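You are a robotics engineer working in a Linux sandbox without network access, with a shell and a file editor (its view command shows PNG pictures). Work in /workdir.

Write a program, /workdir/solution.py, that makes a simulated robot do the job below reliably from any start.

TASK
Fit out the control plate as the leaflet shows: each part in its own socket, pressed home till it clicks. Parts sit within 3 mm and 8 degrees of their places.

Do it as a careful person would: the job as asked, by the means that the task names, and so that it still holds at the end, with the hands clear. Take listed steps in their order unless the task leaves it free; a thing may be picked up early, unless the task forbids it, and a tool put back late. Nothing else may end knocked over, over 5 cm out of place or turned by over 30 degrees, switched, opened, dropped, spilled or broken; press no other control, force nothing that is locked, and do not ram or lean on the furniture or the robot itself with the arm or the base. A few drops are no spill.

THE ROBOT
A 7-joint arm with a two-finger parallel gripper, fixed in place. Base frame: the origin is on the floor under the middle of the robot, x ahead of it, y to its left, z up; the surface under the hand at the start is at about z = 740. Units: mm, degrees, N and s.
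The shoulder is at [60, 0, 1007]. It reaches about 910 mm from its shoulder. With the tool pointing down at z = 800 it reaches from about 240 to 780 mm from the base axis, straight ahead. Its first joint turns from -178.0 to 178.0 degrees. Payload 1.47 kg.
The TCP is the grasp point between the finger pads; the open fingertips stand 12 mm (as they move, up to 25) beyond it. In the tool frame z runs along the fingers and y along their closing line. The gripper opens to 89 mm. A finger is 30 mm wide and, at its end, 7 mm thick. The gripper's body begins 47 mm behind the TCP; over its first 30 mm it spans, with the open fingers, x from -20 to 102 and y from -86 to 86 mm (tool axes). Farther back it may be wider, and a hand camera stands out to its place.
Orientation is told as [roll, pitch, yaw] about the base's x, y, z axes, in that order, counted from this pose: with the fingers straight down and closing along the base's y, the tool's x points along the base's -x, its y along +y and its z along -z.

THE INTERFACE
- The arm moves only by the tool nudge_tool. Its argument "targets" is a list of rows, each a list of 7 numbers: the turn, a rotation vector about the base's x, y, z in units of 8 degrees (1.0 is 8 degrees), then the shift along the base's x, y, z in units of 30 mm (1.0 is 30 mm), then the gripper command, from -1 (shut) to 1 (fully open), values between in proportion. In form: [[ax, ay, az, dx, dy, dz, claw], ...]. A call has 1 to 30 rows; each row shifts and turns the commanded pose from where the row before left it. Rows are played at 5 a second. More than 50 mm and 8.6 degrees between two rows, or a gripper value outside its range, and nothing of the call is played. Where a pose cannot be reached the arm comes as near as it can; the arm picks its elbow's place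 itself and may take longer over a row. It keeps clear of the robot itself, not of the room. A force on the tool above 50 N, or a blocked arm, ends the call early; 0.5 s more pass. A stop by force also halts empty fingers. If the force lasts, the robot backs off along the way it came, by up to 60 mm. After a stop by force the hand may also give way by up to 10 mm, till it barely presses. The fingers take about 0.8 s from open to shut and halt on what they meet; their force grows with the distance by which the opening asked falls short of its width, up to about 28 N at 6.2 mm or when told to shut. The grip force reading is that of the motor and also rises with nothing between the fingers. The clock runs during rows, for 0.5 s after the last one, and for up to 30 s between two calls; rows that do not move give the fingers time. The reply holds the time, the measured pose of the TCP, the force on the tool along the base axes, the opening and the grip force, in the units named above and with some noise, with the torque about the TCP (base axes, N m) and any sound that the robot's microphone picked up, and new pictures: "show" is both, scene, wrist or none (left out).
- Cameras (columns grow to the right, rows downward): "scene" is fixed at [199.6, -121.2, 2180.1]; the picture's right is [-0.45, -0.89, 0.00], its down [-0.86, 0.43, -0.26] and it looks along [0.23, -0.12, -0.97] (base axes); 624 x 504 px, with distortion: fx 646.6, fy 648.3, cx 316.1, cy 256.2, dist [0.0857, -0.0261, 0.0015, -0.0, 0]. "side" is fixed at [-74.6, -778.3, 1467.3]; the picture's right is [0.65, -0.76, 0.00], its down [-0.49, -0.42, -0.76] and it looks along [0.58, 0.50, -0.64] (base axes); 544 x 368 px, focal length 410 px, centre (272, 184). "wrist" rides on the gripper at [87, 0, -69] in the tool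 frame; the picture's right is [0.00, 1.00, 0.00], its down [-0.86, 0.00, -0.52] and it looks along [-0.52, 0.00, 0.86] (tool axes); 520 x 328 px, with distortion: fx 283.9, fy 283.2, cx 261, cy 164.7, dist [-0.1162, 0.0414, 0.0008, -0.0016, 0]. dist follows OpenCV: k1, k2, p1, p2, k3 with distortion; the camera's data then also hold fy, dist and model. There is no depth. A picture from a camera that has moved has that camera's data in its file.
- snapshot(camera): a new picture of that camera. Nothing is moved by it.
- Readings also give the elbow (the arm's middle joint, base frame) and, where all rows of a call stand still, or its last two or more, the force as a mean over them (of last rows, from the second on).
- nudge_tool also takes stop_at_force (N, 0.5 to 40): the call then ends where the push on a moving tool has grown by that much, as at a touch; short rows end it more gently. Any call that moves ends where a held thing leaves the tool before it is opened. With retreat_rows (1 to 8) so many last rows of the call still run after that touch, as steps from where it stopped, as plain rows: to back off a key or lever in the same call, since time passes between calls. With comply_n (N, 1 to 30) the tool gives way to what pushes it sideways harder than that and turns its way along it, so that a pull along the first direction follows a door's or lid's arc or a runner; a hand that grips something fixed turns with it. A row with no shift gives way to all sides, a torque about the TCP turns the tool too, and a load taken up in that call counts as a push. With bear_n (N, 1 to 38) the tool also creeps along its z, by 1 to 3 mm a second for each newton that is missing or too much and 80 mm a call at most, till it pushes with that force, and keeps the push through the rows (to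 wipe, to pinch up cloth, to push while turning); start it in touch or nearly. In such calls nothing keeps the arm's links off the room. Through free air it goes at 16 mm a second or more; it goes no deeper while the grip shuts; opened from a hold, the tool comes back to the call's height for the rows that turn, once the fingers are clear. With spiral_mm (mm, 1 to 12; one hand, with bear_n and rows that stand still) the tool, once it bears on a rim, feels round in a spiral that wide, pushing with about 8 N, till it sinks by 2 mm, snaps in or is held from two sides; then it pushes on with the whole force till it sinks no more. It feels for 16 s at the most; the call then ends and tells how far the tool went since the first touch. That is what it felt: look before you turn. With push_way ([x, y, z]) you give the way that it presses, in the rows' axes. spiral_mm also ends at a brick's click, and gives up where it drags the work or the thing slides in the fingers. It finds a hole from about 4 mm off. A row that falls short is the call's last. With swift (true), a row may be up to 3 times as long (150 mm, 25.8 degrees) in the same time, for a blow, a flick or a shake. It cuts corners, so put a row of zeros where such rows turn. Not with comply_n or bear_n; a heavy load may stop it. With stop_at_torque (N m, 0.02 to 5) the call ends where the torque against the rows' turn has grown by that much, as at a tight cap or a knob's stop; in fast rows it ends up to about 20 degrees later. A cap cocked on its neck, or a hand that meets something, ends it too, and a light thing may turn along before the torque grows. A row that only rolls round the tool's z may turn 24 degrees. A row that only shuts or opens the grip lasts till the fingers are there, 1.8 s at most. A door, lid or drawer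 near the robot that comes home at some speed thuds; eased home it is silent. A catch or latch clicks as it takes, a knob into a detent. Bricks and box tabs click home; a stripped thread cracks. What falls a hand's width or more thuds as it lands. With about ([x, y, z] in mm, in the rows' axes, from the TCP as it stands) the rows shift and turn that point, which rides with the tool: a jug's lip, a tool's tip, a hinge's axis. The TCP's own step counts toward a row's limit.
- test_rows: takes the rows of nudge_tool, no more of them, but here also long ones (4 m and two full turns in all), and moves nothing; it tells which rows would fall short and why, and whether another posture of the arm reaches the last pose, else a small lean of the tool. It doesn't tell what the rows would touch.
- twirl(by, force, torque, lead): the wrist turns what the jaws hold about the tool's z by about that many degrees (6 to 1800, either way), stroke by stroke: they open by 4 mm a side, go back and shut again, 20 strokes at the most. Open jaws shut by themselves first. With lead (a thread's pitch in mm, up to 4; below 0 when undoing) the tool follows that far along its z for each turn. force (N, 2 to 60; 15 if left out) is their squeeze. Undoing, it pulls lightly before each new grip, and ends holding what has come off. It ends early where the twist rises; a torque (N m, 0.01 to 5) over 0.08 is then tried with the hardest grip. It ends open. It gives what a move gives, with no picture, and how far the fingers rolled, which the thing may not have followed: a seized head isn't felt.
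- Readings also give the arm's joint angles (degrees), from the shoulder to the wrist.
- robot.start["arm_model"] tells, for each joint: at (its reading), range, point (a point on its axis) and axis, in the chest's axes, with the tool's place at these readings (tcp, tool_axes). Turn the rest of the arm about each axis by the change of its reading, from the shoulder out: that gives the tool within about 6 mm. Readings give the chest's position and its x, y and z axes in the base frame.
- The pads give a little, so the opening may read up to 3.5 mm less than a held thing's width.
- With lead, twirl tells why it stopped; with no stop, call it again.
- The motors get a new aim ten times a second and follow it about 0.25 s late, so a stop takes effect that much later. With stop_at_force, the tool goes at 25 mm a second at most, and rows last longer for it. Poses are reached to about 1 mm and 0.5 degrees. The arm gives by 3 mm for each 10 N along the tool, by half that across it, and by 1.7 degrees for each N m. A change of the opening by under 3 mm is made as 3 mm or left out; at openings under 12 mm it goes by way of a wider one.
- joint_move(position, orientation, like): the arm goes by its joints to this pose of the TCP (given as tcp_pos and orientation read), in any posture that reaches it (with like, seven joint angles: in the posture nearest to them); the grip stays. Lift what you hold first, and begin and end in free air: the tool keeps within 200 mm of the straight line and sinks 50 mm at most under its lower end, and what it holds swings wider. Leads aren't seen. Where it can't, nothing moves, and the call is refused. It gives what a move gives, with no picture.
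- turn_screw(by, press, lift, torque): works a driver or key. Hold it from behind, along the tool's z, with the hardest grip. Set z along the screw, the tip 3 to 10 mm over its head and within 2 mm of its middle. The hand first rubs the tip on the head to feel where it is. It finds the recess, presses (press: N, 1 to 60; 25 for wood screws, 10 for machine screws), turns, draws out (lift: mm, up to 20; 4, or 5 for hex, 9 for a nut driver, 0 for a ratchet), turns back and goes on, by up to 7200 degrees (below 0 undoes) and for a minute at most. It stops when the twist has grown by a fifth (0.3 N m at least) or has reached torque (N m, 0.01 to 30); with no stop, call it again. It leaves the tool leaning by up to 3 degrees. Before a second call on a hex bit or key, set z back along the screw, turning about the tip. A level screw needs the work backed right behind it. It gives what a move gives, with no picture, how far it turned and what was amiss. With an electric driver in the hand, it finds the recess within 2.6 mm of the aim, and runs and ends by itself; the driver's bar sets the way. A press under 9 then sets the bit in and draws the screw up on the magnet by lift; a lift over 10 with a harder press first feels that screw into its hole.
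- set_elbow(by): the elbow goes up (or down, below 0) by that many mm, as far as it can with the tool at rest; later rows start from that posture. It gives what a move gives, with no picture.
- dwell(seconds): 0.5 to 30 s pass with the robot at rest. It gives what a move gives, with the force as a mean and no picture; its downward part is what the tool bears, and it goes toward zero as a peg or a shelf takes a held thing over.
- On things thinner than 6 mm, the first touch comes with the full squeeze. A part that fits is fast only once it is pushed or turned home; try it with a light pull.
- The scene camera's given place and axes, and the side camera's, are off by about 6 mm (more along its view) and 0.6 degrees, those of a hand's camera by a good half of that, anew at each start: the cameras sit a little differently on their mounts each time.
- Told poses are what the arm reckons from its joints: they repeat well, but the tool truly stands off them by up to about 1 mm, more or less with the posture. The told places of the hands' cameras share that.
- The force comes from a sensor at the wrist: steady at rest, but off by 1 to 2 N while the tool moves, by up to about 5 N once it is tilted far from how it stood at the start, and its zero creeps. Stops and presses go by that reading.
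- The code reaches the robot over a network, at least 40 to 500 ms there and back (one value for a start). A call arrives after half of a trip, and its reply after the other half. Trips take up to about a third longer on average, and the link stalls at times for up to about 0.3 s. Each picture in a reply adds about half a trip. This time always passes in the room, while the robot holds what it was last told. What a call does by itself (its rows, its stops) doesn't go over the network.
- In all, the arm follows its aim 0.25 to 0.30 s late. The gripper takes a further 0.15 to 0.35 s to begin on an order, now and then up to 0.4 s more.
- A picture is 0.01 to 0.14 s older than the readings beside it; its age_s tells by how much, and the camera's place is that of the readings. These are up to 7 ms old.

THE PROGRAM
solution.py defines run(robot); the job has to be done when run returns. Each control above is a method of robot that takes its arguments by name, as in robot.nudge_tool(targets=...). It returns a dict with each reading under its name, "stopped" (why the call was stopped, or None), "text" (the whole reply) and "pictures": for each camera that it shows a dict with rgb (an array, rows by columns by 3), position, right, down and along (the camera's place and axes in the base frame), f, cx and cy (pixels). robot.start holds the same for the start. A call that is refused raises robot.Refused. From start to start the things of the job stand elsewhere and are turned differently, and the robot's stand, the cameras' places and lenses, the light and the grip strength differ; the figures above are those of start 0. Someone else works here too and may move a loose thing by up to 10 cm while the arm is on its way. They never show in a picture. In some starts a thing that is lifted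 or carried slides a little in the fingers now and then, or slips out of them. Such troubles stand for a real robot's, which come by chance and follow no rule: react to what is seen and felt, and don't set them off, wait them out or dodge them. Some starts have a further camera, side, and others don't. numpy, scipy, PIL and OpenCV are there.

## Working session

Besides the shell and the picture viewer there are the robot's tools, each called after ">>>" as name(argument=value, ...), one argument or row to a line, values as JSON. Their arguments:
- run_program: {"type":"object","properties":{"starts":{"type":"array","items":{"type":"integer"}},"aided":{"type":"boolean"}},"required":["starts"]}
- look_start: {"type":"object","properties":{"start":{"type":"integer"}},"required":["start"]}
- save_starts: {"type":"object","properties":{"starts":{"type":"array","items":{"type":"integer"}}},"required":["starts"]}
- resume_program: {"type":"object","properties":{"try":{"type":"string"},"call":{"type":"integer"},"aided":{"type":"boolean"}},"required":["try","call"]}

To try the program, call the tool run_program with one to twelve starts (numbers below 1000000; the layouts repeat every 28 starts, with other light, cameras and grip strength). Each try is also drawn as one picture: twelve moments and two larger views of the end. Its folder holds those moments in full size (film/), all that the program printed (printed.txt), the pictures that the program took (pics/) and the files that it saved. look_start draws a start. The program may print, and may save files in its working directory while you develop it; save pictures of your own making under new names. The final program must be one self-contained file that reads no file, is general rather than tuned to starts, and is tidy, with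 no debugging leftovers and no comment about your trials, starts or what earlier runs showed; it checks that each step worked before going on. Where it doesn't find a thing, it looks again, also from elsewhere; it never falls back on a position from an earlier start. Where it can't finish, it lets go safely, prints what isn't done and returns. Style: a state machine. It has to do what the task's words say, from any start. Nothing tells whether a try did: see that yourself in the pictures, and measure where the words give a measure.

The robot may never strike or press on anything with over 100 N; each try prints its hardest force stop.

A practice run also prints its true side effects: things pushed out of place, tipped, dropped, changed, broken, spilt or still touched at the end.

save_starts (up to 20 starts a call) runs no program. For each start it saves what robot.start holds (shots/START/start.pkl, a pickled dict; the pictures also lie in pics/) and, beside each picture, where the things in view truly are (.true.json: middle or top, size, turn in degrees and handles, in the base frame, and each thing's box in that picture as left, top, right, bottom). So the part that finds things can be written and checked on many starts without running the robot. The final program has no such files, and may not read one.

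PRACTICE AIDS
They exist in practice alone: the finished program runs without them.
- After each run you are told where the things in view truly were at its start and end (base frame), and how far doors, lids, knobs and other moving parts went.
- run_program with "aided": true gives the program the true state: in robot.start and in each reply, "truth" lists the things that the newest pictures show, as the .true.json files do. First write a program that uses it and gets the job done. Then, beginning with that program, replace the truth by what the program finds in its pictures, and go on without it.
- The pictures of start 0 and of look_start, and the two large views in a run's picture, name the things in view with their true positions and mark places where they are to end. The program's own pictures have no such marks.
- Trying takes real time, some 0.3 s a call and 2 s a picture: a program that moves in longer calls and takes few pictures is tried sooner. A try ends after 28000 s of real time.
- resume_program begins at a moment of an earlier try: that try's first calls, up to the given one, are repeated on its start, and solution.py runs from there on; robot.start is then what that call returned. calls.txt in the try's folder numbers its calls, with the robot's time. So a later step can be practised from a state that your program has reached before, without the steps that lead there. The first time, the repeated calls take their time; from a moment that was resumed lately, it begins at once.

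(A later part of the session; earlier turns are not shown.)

>>> run_program(
  starts=[0],
  aided=true,
)

```text
start 0: the program ran to its end; ended at 32 s after 26 calls; force stops 0; side effects: none; picture: runs/004_start0/film.png
truly, at the start (base frame, mm): control plate middle [584.0, -251.0, 762.0], turned -91.0 degrees; control box middle [407.0, -108.0, 767.0], turned 50.0 degrees; orange relay middle [442.0, -341.0, 751.0], turned 166.0 degrees; blue relay middle [366.0, -572.0, 751.0], turned 42.0 degrees; yellow relay middle [715.0, -228.0, 751.0], turned -72.0 degrees; flame card middle [617.0, 16.0, 770.0], turned -98.0 degrees; green terminal plug middle [645.0, 150.0, 748.0], turned 83.0 degrees; brown terminal plug middle [719.0, -132.0, 748.0], turned -124.0 degrees; white terminal plug middle [389.0, -10.0, 748.0], turned 157.0 degrees; ceramic fuse middle [523.0, -570.0, 747.0], turned -120.0 degrees; ceramic fuse middle [437.0, -245.0, 747.0], turned -6.0 degrees; fuse cover middle [402.0, -461.0, 753.0], turned -142.0 degrees; red lamp lens middle [557.0, -626.0, 749.0], turned -154.0 degrees; green lamp lens middle [403.0, -199.0, 749.0], turned -24.0 degrees; timer knob middle [743.0, -75.0, 749.0], turned 88.0 degrees; plug block middle [621.0, 48.0, 746.0], turned -98.0 degrees
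truly, at the end (base frame, mm): control plate middle [584.0, -251.0, 762.0], turned -91.0 degrees; control box middle [407.0, -108.0, 767.0], turned 50.0 degrees; orange relay middle [442.0, -341.0, 751.0], turned 166.0 degrees; blue relay middle [366.0, -572.0, 751.0], turned 42.0 degrees; yellow relay middle [715.0, -228.0, 751.0], turned -72.0 degrees; flame card middle [617.0, 16.0, 770.0], turned -98.0 degrees; green terminal plug middle [645.0, 150.0, 748.0], turned 83.0 degrees; brown terminal plug middle [719.0, -132.0, 748.0], turned -124.0 degrees; white terminal plug middle [389.0, -10.0, 748.0], turned 157.0 degrees; ceramic fuse middle [523.0, -570.0, 747.0], turned -120.0 degrees; ceramic fuse middle [437.0, -245.0, 747.0], turned -6.0 degrees; fuse cover middle [402.0, -461.0, 753.0], turned -142.0 degrees; red lamp lens middle [557.0, -626.0, 749.0], turned -154.0 degrees; green lamp lens middle [403.0, -199.0, 749.0], turned -24.0 degrees; timer knob middle [743.0, -75.0, 749.0], turned 88.0 degrees; fuse cradle middle [610.0, -445.0, 744.0], turned -90.0 degrees
0.0], [0.0, 0.0, 1.0]]
[584, -251, 880] time_s: 20.4
tcp_pos: [584.2, -250.7, 879.3]
orientation: [-0.2, 0.1, -0.1]
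ft_force: [-0.2, -0.1, 0.2]
wrist_torque: [0.01, -0.03, 0.0]
opening: 88.8
grasp_force: 0.1
joint angles: [100.8, -60.1, -99.6, 92.6, -60.2, 80.5, -171.6]
elbow: [158.9, -243.9, 1146.0]
joints allow a turn about the tool's z of: [360.0, 0.0]
chest position: [-0.1, 0.0, 1006.9]
chest axes: [[1.0, 0.0, 0.0], [0.0, 1.0, 0.0], [0.0, 0.0, 1.0]]
[584, -171, 850] time_s: 22.4
tcp_pos: [583.7, -170.3, 850.3]
orientation: [-0.2, 0.1, 0.0]
ft_force: [0.1, 0.1, 0.0]
wrist_torque: [-0.01, 0.02, 0.01]
opening: 88.8
grasp_force: 0.0
joint angles: [102.8, -59.8, -99.6, 102.3, -61.8, 75.8, -161.1]
elbow: [167.9, -240.1, 1147.1]
joints allow a turn about the tool's z of: [360.0, -10.0]
chest position: [-0.1, 0.0, 1006.9]
chest axes: [[1.0, 0.0001, 0.0], [-0.0001, 1.0, 0.0], [0.0, 0.0, 1.0]]
[584, -331, 850] time_s: 24.6
tcp_pos: [584.5, -321.0, 848.7]
orientation: [0.3, -0.2, 0.0]
ft_force: [0.2, 0.3, -0.2]
wrist_torque: [-0.02, 0.03, -0.02]
opening: 88.8
grasp_force: 0.0
joint angles: [101.1, -87.3, -79.7, 83.0, -88.2, 100.3, -175.5]
elbow: [167.0, -277.1, 1030.3]
out of reach, approached as far as the arm can: row 5 (row 5: joint 7 at its end (1 is at the shoulder); short by 10.0 mm and 0.0 degrees)
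joints allow a turn about the tool's z of: [350.0, 0.0]
chest position: [-0.1, 0.0, 1006.9]
chest axes: [[1.0, -0.0002, 0.0], [0.0002, 1.0, 0.0], [0.0, 0.0, 1.0]]
[620, 48, 850] time_s: 27.9
tcp_pos: [619.4, 48.1, 850.3]
orientation: [-0.1, 0.0, -0.1]
ft_force: [-0.2, 0.0, 0.1]
wrist_torque: [0.0, -0.02, 0.0]
opening: 88.8
grasp_force: 0.0
joint angles: [127.7, -85.8, -80.5, 98.1, -84.5, 98.9, -133.3]
elbow: [278.9, -199.1, 1037.1]
joints allow a turn about the tool's z of: [310.0, -40.0]
chest position: [-0.1, 0.0, 1006.9]
chest axes: [[1.0, 0.0001, 0.0], [-0.0001, 1.0, 0.0], [0.0, 0.0, 1.0]]
[560, -445, 850] time_s: 31.1
tcp_pos: [573.6, -325.3, 850.4]
orientation: [0.1, 0.0, -0.1]
ft_force: [-0.1, 0.0, 0.0]
wrist_torque: [0.0, -0.02, 0.0]
opening: 88.8
grasp_force: 0.0
joint angles: [99.4, -89.1, -77.5, 85.0, -90.1, 102.5, -175.4]
elbow: [157.9, -281.1, 1023.0]
out of reach, approached as far as the arm can: row 10 (row 10: joint 7 at its end (1 is at the shoulder); short by 6.0 mm and 0.0 degrees)
joints allow a turn about the tool's z of: [350.0, 0.0]
chest position: [-0.1, 0.0, 1006.9]
chest axes: [[1.0, -0.0001, 0.0], [0.0001, 1.0, 0.0], [0.0, 0.0, 1.0]]
```

```bash
cd /workdir; ls runs/004_start0 runs/004_start0/pics | head -80; head -c 3500 runs/004_start0/printed.txt; cat runs/004_start0/calls.txt | head -8 | cut -c1-300; cat > mont.py <<'E'
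import sys,cv2,pickle,numpy as np
def load(f):
    if f.endswith('.pkl'):
        r=pickle.load(open(f,'rb')); return list(r['pictures'].values())[0]['rgb'][:,:,::-1]
    return cv2.imread(f)
def mont(ims,cols,sc,out):
    ims=[cv2.resize(i,None,fx=sc,fy=sc,interpolation=cv2.INTER_CUBIC) for i in ims]
    h=max(i.shape[0] for i in ims); w=max(i.shape[1] for i in ims)
    rows=(len(ims)+cols-1)//cols
    M=np.zeros((rows*h,cols*w,3),np.uint8)
    for k,i in enumerate(ims): M[k//cols*h:k//cols*h+i.shape[0],k%cols*w:k%cols*w+i.shape[1]]=i
    cv2.imwrite(out,M)
if __name__=='__main__':
    mont([load(f) for f in sys.argv[4:]],int(sys.argv[2]),float(sys.argv[3]),sys.argv[1])
E
```

```text
runs/004_start0:
calls.txt
film
film.png
l0.pkl
l1.pkl
l2.pkl
l3.pkl
l4.pkl
l5.pkl
l6.pkl
p0.pkl
p1.pkl
p2.pkl
p3.pkl
p4.pkl
p5.pkl
pics
printed.txt
solution.py

runs/004_start0/pics:
000_scene.json
000_scene.png
000_side.json
000_side.png
000_wrist.json
000_wrist.png
002_wrist.json
002_wrist.png
004_wrist.json
004_wrist.png
007_wrist.json
007_wrist.png
009_wrist.json
009_wrist.png
011_wrist.json
011_wrist.png
014_wrist.json
014_wrist.png
016_wrist.json
016_wrist.png
019_wrist.json
019_wrist.png
021_wrist.json
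021_wrist.png
023_wrist.json
023_wrist.png
026_wrist.json
026_wrist.png
028_wrist.json
028_wrist.png
031_wrist.json
031_wrist.png
['Refused', 'start']
[{'name': 'control plate', 'centre': [584.0, -251.0, 762.0], 'size': [280.0, 170.0, 44.0], 'yaw': -91.0, 'tilt': 0, 'foot_top_z': [740.0, 784.0]}, {'name': 'control box', 'centre': [407.0, -108.0, 767.0], 'size': [56.0, 52.0, 55.0], 'yaw': 50.0, 'tilt': 0, 'foot_top_z': [740.0, 795.0]}, {'name': 'orange relay', 'centre': [442.0, -341.0, 751.0], 'size': [22.0, 28.0, 40.0], 'yaw': 166.0, 'tilt': 90, 'foot_top_z': [740.0, 762.0]}, {'name': 'blue relay', 'centre': [366.0, -572.0, 751.0], 'size': [22.0, 28.0, 40.0], 'yaw': 42.0, 'tilt': 90, 'foot_top_z': [740.0, 762.0]}, {'name': 'yellow relay', 'centre': [715.0, -228.0, 751.0], 'size': [22.0, 28.0, 40.0], 'yaw': -72.0, 'tilt': 90, 'foot_top_z': [740.0, 762.0]}, {'name': 'flame card', 'centre': [617.0, 16.0, 770.0], 'size': [12.0, 52.0, 50.0], 'yaw': -98.0, 'tilt': 0, 'foot_top_z': [745.0, 795.0]}, {'name': 'green terminal plug', 'centre': [645.0, 150.0, 748.0], 'size': [51.0, 16.0, 28.0], 'yaw': 83.0, 'tilt': 90, 'foot_top_z': [740.0, 756.0]}, {'name': 'brown terminal plug', 'centre': [719.0, -132.0, 748.0], 'size': [30.0, 16.0, 28.0], 'yaw': -124.0, 'tilt': 90, 'foot_top_z': [740.0, 756.0]}, {'name': 'white terminal plug', 'centre': [389.0, -10.0, 748.0], 'size': [23.0, 16.0, 28.0], 'yaw': 157.0, 'tilt': 90, 'foot_top_z': [740.0, 756.0]}, {'name': 'ceramic fuse', 'centre': [523.0, -570.0, 747.0], 'size': [51.0, 14.0, 14.0], 'yaw': -120.0, 'tilt': 0, 'foot_top_z': [740.0, 754.0]}, {'name': 'ceramic fuse', 'centre': [437.0, -245.0, 747.0], 'size': [51.0, 14.0, 14.0], 'yaw': -6.0, 'tilt': 0, 'foot_top_z': [740.0, 754.0]}, {'name': 'fuse cover', 'centre': [402.0, -461.0, 753.0],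 'size': [66.0, 54.0, 27.0], 'yaw': -142.0, 'tilt': 0, 'foot_top_z': [740.0, 767.0]}, {'name': 'red lamp lens', 'centre': [557.0, -626.0, 749.0], 'size': [22.0, 22.0, 19.0], 'yaw': -154.0, 'tilt': 0, 'foot_top_z': [740.0, 759.0]}, {'name': 'green lamp lens', 'centre': [403.0, -199.0, 749.0], 'size': [22.0, 22.0, 19.0], 'yaw': -24.0, 'tilt': 0, 'foot_top_z': [740.0, 759.0]}, {'name': 'timer knob', 'centre': [743.0, -75.0, 749.0], 'size': [23.0, 23.0, 18.0], 'yaw': 88.0, 'tilt': 0, 'foot_top_z': [740.0, 758.0]}, {'name': 'plug block', 'centre': [621.0, 48.0, 746.0], 'size': [96.0, 148.0, 12.0], 'yaw': -98.0, 'tilt': 0, 'foot_top_z': [740.0, 752.0]}]
[650, -150, 1020] time_s: 2.7
tcp_pos: [650.2, -150.1, 1020.2]
orientation: [0.2, -24.8, 0.1]
ft_force: [0.1, 0.2, 0.0]
wrist_torque: [-0.04, 0.0, -0.01]
opening: 88.8
grasp_force: 0.2
joint angles: [96.0, -55.2, -83.8, 101.5, -63.1, 65.1, -159.2]
elbow: [137.1, -231.0, 1178.9]
joints allow a turn about the tool's z of: [360.0, -20.0]
chest position: [-0.1, 0.0, 1006.9]
chest axes: [[1.0, 0.0, 0.0], [0.0, 1.0, 0.0], [0.0, 0.0, 1.0]]
[720, -150, 980] time_s: 4.6
tcp_pos: [720.0, -149.4, 980.2]
orientation: [-0.1, -30.0, 0.0]
ft_force: [-0.2, 0.3, 0.3]
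wrist_torque: [-0.04, -0.01, -0.02]
opening: 88.8
grasp_force: 0.0
joint angles: [107.9, -59.5, -94.3, 93.5, -70.9, 56.4, -157.4]
elbow: [188.2, -225.9, 1151.9]
joints allow a turn about the tool's z of: [360.0, -20.0]
chest position: [-0.1, 0.0, 1006.9]
chest axes: [[1.0, 0.0, 0.0], [0.0, 1.0, 0.0], [0.0, 0.0, 1.0]]
[760, -50, 1000] time_s: 6.7
tcp_pos: [759.9, -50.5, 1000.1]
orientation: [-0.1, -30.1, 0.0]
ft_force: [-0.3, 0.3, 0.2]
wrist_torque: [-0.05, -0.03, -0.03]
opening: 88.8
grasp_force: 0.1
joint angles: [123.4, -57.1, -97.3, 85.7, -71.4, 59.7, -149.7]
elbow: [241.0, -180.1, 1160.0]
joints allow a tu1 2.7 s nudge_tool
2 2.9 s snapshot
3 4.6 s nudge_tool
4 4.8 s snapshot
5 6.7 s nudge_tool
6 6.9 s snapshot
7 9.1 s nudge_tool
8 9.4 s snapshot
```

```bash
cd /workdir; R=runs/004_start0; python3 mont.py /tmp/a.png 2 1.8 $R/l{0,1,2,3,4,5}.pkl;  python3 mont.py /tmp/b.png 2 1.8 $R/p{0,1,2,3,4,5}.pkl
```

```text
(no output)
```

View /tmp/a.png

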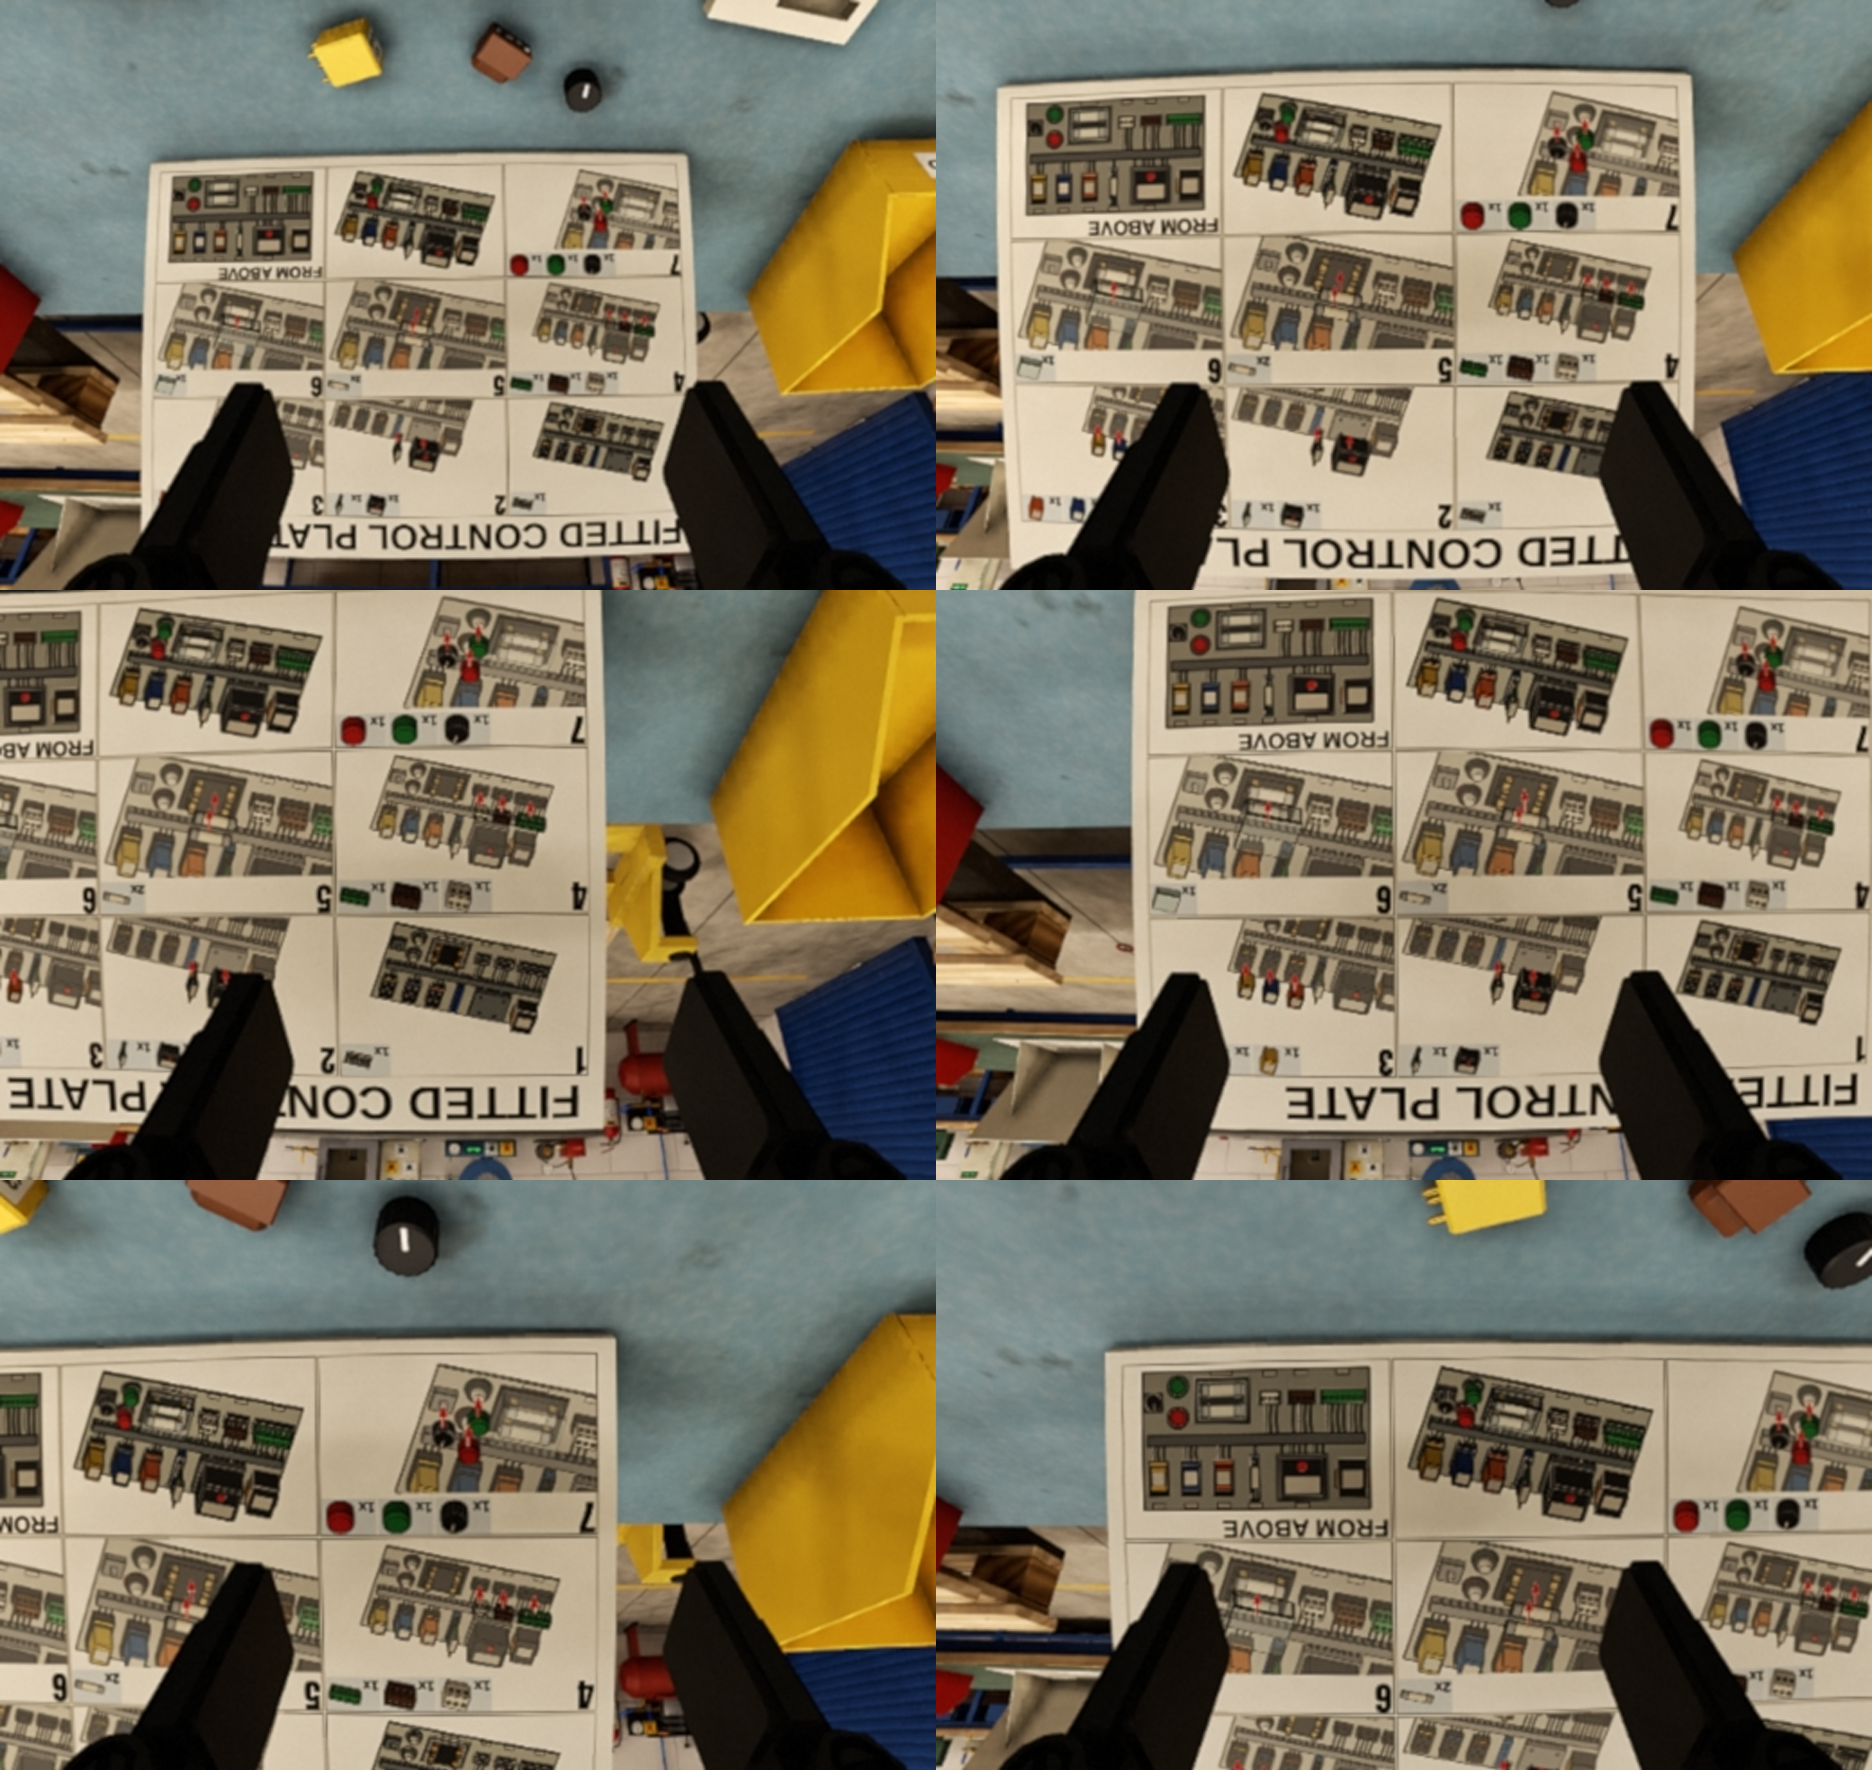

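View /tmp/b.png

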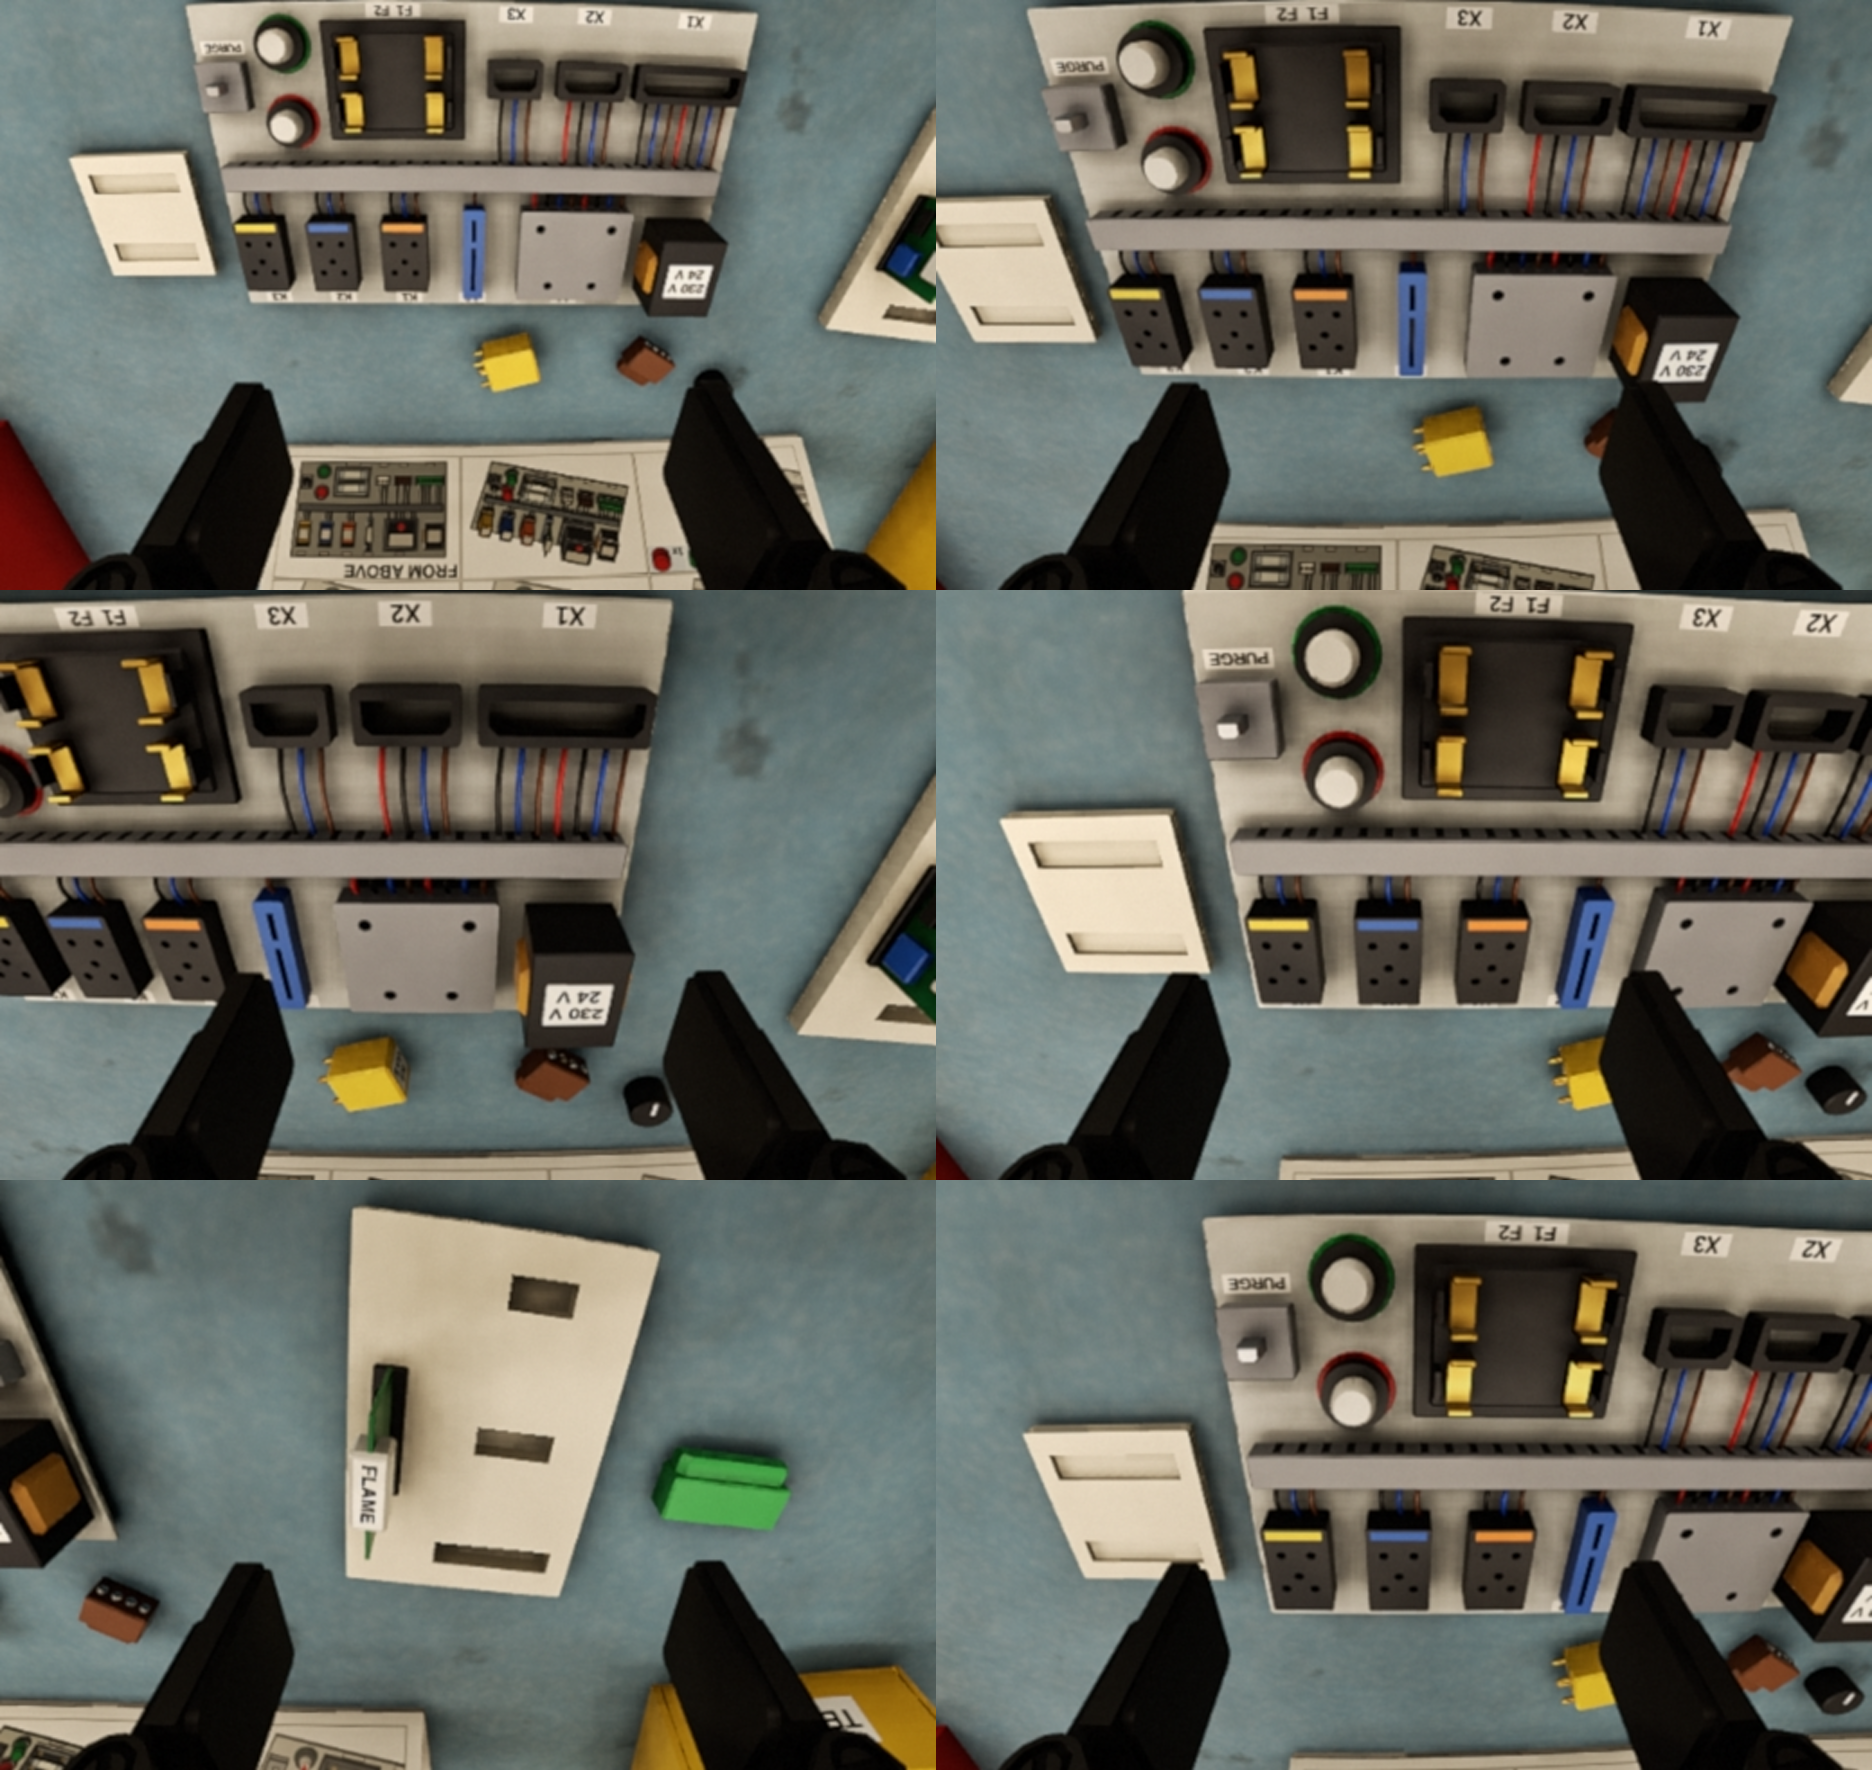

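```bash
cd /workdir; mkdir -p src
python3 - <<'E'
import pickle,numpy as np
from scipy.spatial.transform import Rotation as Rot
np.set_printoptions(precision=2,suppress=True,linewidth=150)
for s in [0,1,2,5,12]:
    d=pickle.load(open(f'shots/{s}/start.pkl','rb')); m=d['arm_model']
    P=np.array(m['point']);A=np.array(m['axis']);A/=np.linalg.norm(A,axis=1)[:,None];q=np.array(m['at'])
    t=np.array(m['tcp']);X=np.array(m['tool_axes']).T
    # bring to zero
    for j in range(7):
        R=Rot.from_rotvec(-np.radians(q[j])*A[j]).as_matrix()
        for k in range(j+1,7): P[k]=P[j]+R@(P[k]-P[j]);A[k]=R@A[k]
        t=P[j]+R@(t-P[j]);X=R@X
    print(s,d['chest position'],m['range']);print(np.hstack([P,A]) if s<2 else P[-1]);print(t,X.ravel())
    for c,p in d['pictures'].items(): print(c,p['f'],p.get('fy'),p['cx'],p['cy'],p.get('dist'))
    p=d['pictures']['wrist']; R=Rot.from_euler('xyz',d['orientation'],degrees=True).as_matrix()@np.diag([-1,1,-1])
    print('cam in tool',R.T@(p['position']-d['tcp_pos']),(R.T@np.array([p['right'],p['down'],p['along']]).T).T.round(4).tolist())
r=pickle.load(open('runs/004_start0/p3.pkl','rb'));print(r.keys(),r['text'])
E
ls -la --time-style=full-iso runs/004_start0 | head -30
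```

```text
0 [-0.1, 0.0, 1006.9] [[-175.0, 175.0], [-116.0, 118.0], [-175.0, 175.0], [-3.0, 181.0], [-175.0, 175.0], [-95.0, 178.0], [-175.0, 175.0]]
[[ 60.     0.     0.     0.     0.     1.  ]
 [ 60.     0.     0.    -0.     1.     0.  ]
 [ 60.02   0.05 293.01  -0.     0.     1.  ]
 [112.52  -0.04 292.99  -0.     1.     0.  ]
 [ 34.98  -0.09 635.45  -0.    -0.     1.  ]
 [ 34.98  -0.09 635.45  -0.     1.     0.  ]
 [-41.05  -0.07 732.38  -0.    -0.     1.  ]]
[-41.    -0.02 882.18] [-1.  0. -0. -0. -1. -0. -0. -0.  1.]
scene 646.6 648.3 316.1 256.2 [ 0.09 -0.03  0.   -0.    0.  ]
wrist 283.9 283.2 261.0 164.7 [-0.12  0.04  0.   -0.    0.  ]
side 409.7 None 272.0 184.0 None
cam in tool [ 85.62   0.28 -68.65] [[-0.0019, 1.0, 0.0014], [-0.8549, -0.001, -0.5188], [-0.5188, -0.0022, 0.8549]]
1 [0.0, -0.0, 1007.0] [[-175.0, 175.0], [-116.0, 118.0], [-175.0, 175.0], [-3.0, 181.0], [-175.0, 175.0], [-95.0, 178.0], [-175.0, 175.0]]
[[ 60.     0.     0.     0.     0.     1.  ]
 [ 60.     0.     0.     0.     1.     0.  ]
 [ 60.03  -0.   293.01   0.    -0.     1.  ]
 [112.48  -0.01 293.07   0.     1.     0.  ]
 [ 34.97  -0.08 635.65  -0.    -0.     1.  ]
 [ 34.97  -0.08 635.65   0.     1.     0.  ]
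 [-41.05  -0.05 732.64  -0.    -0.     1.  ]]
[-41.12  -0.06 882.44] [-1. -0. -0.  0. -1. -0. -0. -0.  1.]
scene 401.7 402.8 316.1 256.2 [ 0.09 -0.03  0.   -0.    0.  ]
wrist 283.9 283.2 261.0 164.7 [-0.12  0.04  0.   -0.    0.  ]
side 505.5 None 272.0 184.0 None
cam in tool [ 87.18   0.85 -68.75] [[-0.0004, 1.0, 0.0016], [-0.8565, 0.0005, -0.5163], [-0.5163, -0.0015, 0.8565]]
2 [-0.2, -0.2, 1006.9] [[-175.0, 175.0], [-116.0, 118.0], [-175.0, 175.0], [-3.0, 181.0], [-175.0, 175.0], [-95.0, 178.0], [-175.0, 175.0]]
[-40.94   0.03 732.6 ]
[-40.91   0.06 882.4 ] [-1. -0. -0.  0. -1.  0. -0.  0.  1.]
scene 620.0 621.7 316.1 256.2 [ 0.09 -0.03  0.   -0.    0.  ]
wrist 283.9 283.2 261.0 164.7 [-0.12  0.04  0.   -0.    0.  ]
side 459.6 None 272.0 184.0 None
cam in tool [ 87.9    0.55 -68.6 ] [[-0.0005, 1.0, 0.0], [-0.8555, -0.0005, -0.5178], [-0.5178, -0.0002, 0.8555]]
5 [-0.0, -0.0, 1006.9] [[-175.0, 175.0], [-116.0, 118.0], [-175.0, 175.0], [-3.0, 181.0], [-175.0, 175.0], [-95.0, 178.0], [-175.0, 175.0]]
[-41.02   0.04 732.39]
[-40.98   0.08 882.19] [-1.  0. -0. -0. -1.  0. -0.  0.  1.]
scene 551.6 553.1 316.1 256.2 [ 0.09 -0.03  0.   -0.    0.  ]
wrist 283.9 283.2 261.0 164.7 [-0.12  0.04  0.   -0.    0.  ]
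side 490.4 None 272.0 184.0 None
cam in tool [ 87.6   0.8 -68.8] [[-0.0015, 1.0, 0.0007], [-0.8571, -0.0008, -0.5153], [-0.5153, -0.0013, 0.8571]]
12 [-0.0, 0.1, 1007.0] [[-175.0, 175.0], [-116.0, 118.0], [-175.0, 175.0], [-3.0, 181.0], [-175.0, 175.0], [-95.0, 178.0], [-175.0, 175.0]]
[-41.08   0.01 732.56]
[-41.07   0.07 882.36] [-1.  0. -0. -0. -1.  0. -0.  0.  1.]
scene 522.6 524.0 316.1 256.2 [ 0.09 -0.03  0.   -0.    0.  ]
wrist 283.9 283.2 261.0 164.7 [-0.12  0.04  0.   -0.    0.  ]
side 505.5 None 272.0 184.0 None
cam in tool [ 85.4   0.6 -68.4] [[0.0004, 1.0, 0.0011], [-0.8561, 0.0009, -0.5168], [-0.5168, -0.0008, 0.8561]]
dict_keys(['stopped', 'text', 'taken', 'truth', 'pictures']) taken
total 7892
drwxr-xr-x 4 agent agent    4096 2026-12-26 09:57:09.903943123 +0000 .
drwxr-xr-x 4 agent agent    4096 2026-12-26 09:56:45.751942104 +0000 ..
-rw-r--r-- 1 agent agent     503 1970-01-01 00:00:00.000000000 +0000 calls.txt
drwxr-xr-x 2 agent agent    4096 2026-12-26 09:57:09.895943123 +0000 film
-rw-r--r-- 1 agent agent 1333339 1970-01-01 00:00:00.000000000 +0000 film.png
-rw-r--r-- 1 agent agent  514462 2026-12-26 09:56:48.613574049 +0000 l0.pkl
-rw-r--r-- 1 agent agent  514462 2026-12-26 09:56:49.724933664 +0000 l1.pkl
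-rw-r--r-- 1 agent agent  514462 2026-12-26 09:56:51.052126473 +0000 l2.pkl
-rw-r--r-- 1 agent agent  514462 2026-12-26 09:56:52.556891349 +0000 l3.pkl
-rw-r--r-- 1 agent agent  514451 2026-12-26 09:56:53.780135434 +0000 l4.pkl
-rw-r--r-- 1 agent agent  514462 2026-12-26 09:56:55.242785541 +0000 l5.pkl
-rw-r--r-- 1 agent agent  514462 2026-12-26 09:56:56.254298304 +0000 l6.pkl
-rw-r--r-- 1 agent agent  514452 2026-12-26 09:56:57.873136432 +0000 p0.pkl
-rw-r--r-- 1 agent agent  514452 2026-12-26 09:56:58.942074536 +0000 p1.pkl
-rw-r--r-- 1 agent agent  514451 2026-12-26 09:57:00.140553734 +0000 p2.pkl
-rw-r--r-- 1 agent agent  514452 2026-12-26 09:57:01.836746057 +0000 p3.pkl
-rw-r--r-- 1 agent agent  514451 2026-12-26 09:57:03.401292986 +0000 p4.pkl
-rw-r--r-- 1 agent agent  514452 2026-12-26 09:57:05.567314205 +0000 p5.pkl
drwxr-xr-x 2 agent agent    4096 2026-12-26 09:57:05.560040940 +0000 pics
-rw-r--r-- 1 agent agent    8341 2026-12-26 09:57:04.728964826 +0000 printed.txt
-rw-r--r-- 1 agent agent    1457 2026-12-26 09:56:45.758117277 +0000 solution.py
```

```bash
cd /workdir; python3 - <<'E'
import pickle,numpy as np,cv2
from mont import mont
ims=[]
for s in range(28):
    d=pickle.load(open(f'shots/{s}/start.pkl','rb')); ims.append(d['pictures']['wrist']['rgb'][:,:,::-1].copy()); cv2.putText(ims[-1],str(s),(5,320),0,1.2,(255,255,255),2)
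mont(ims,5,0.72,'/tmp/a.png')
E
```

```text
(no output)
```

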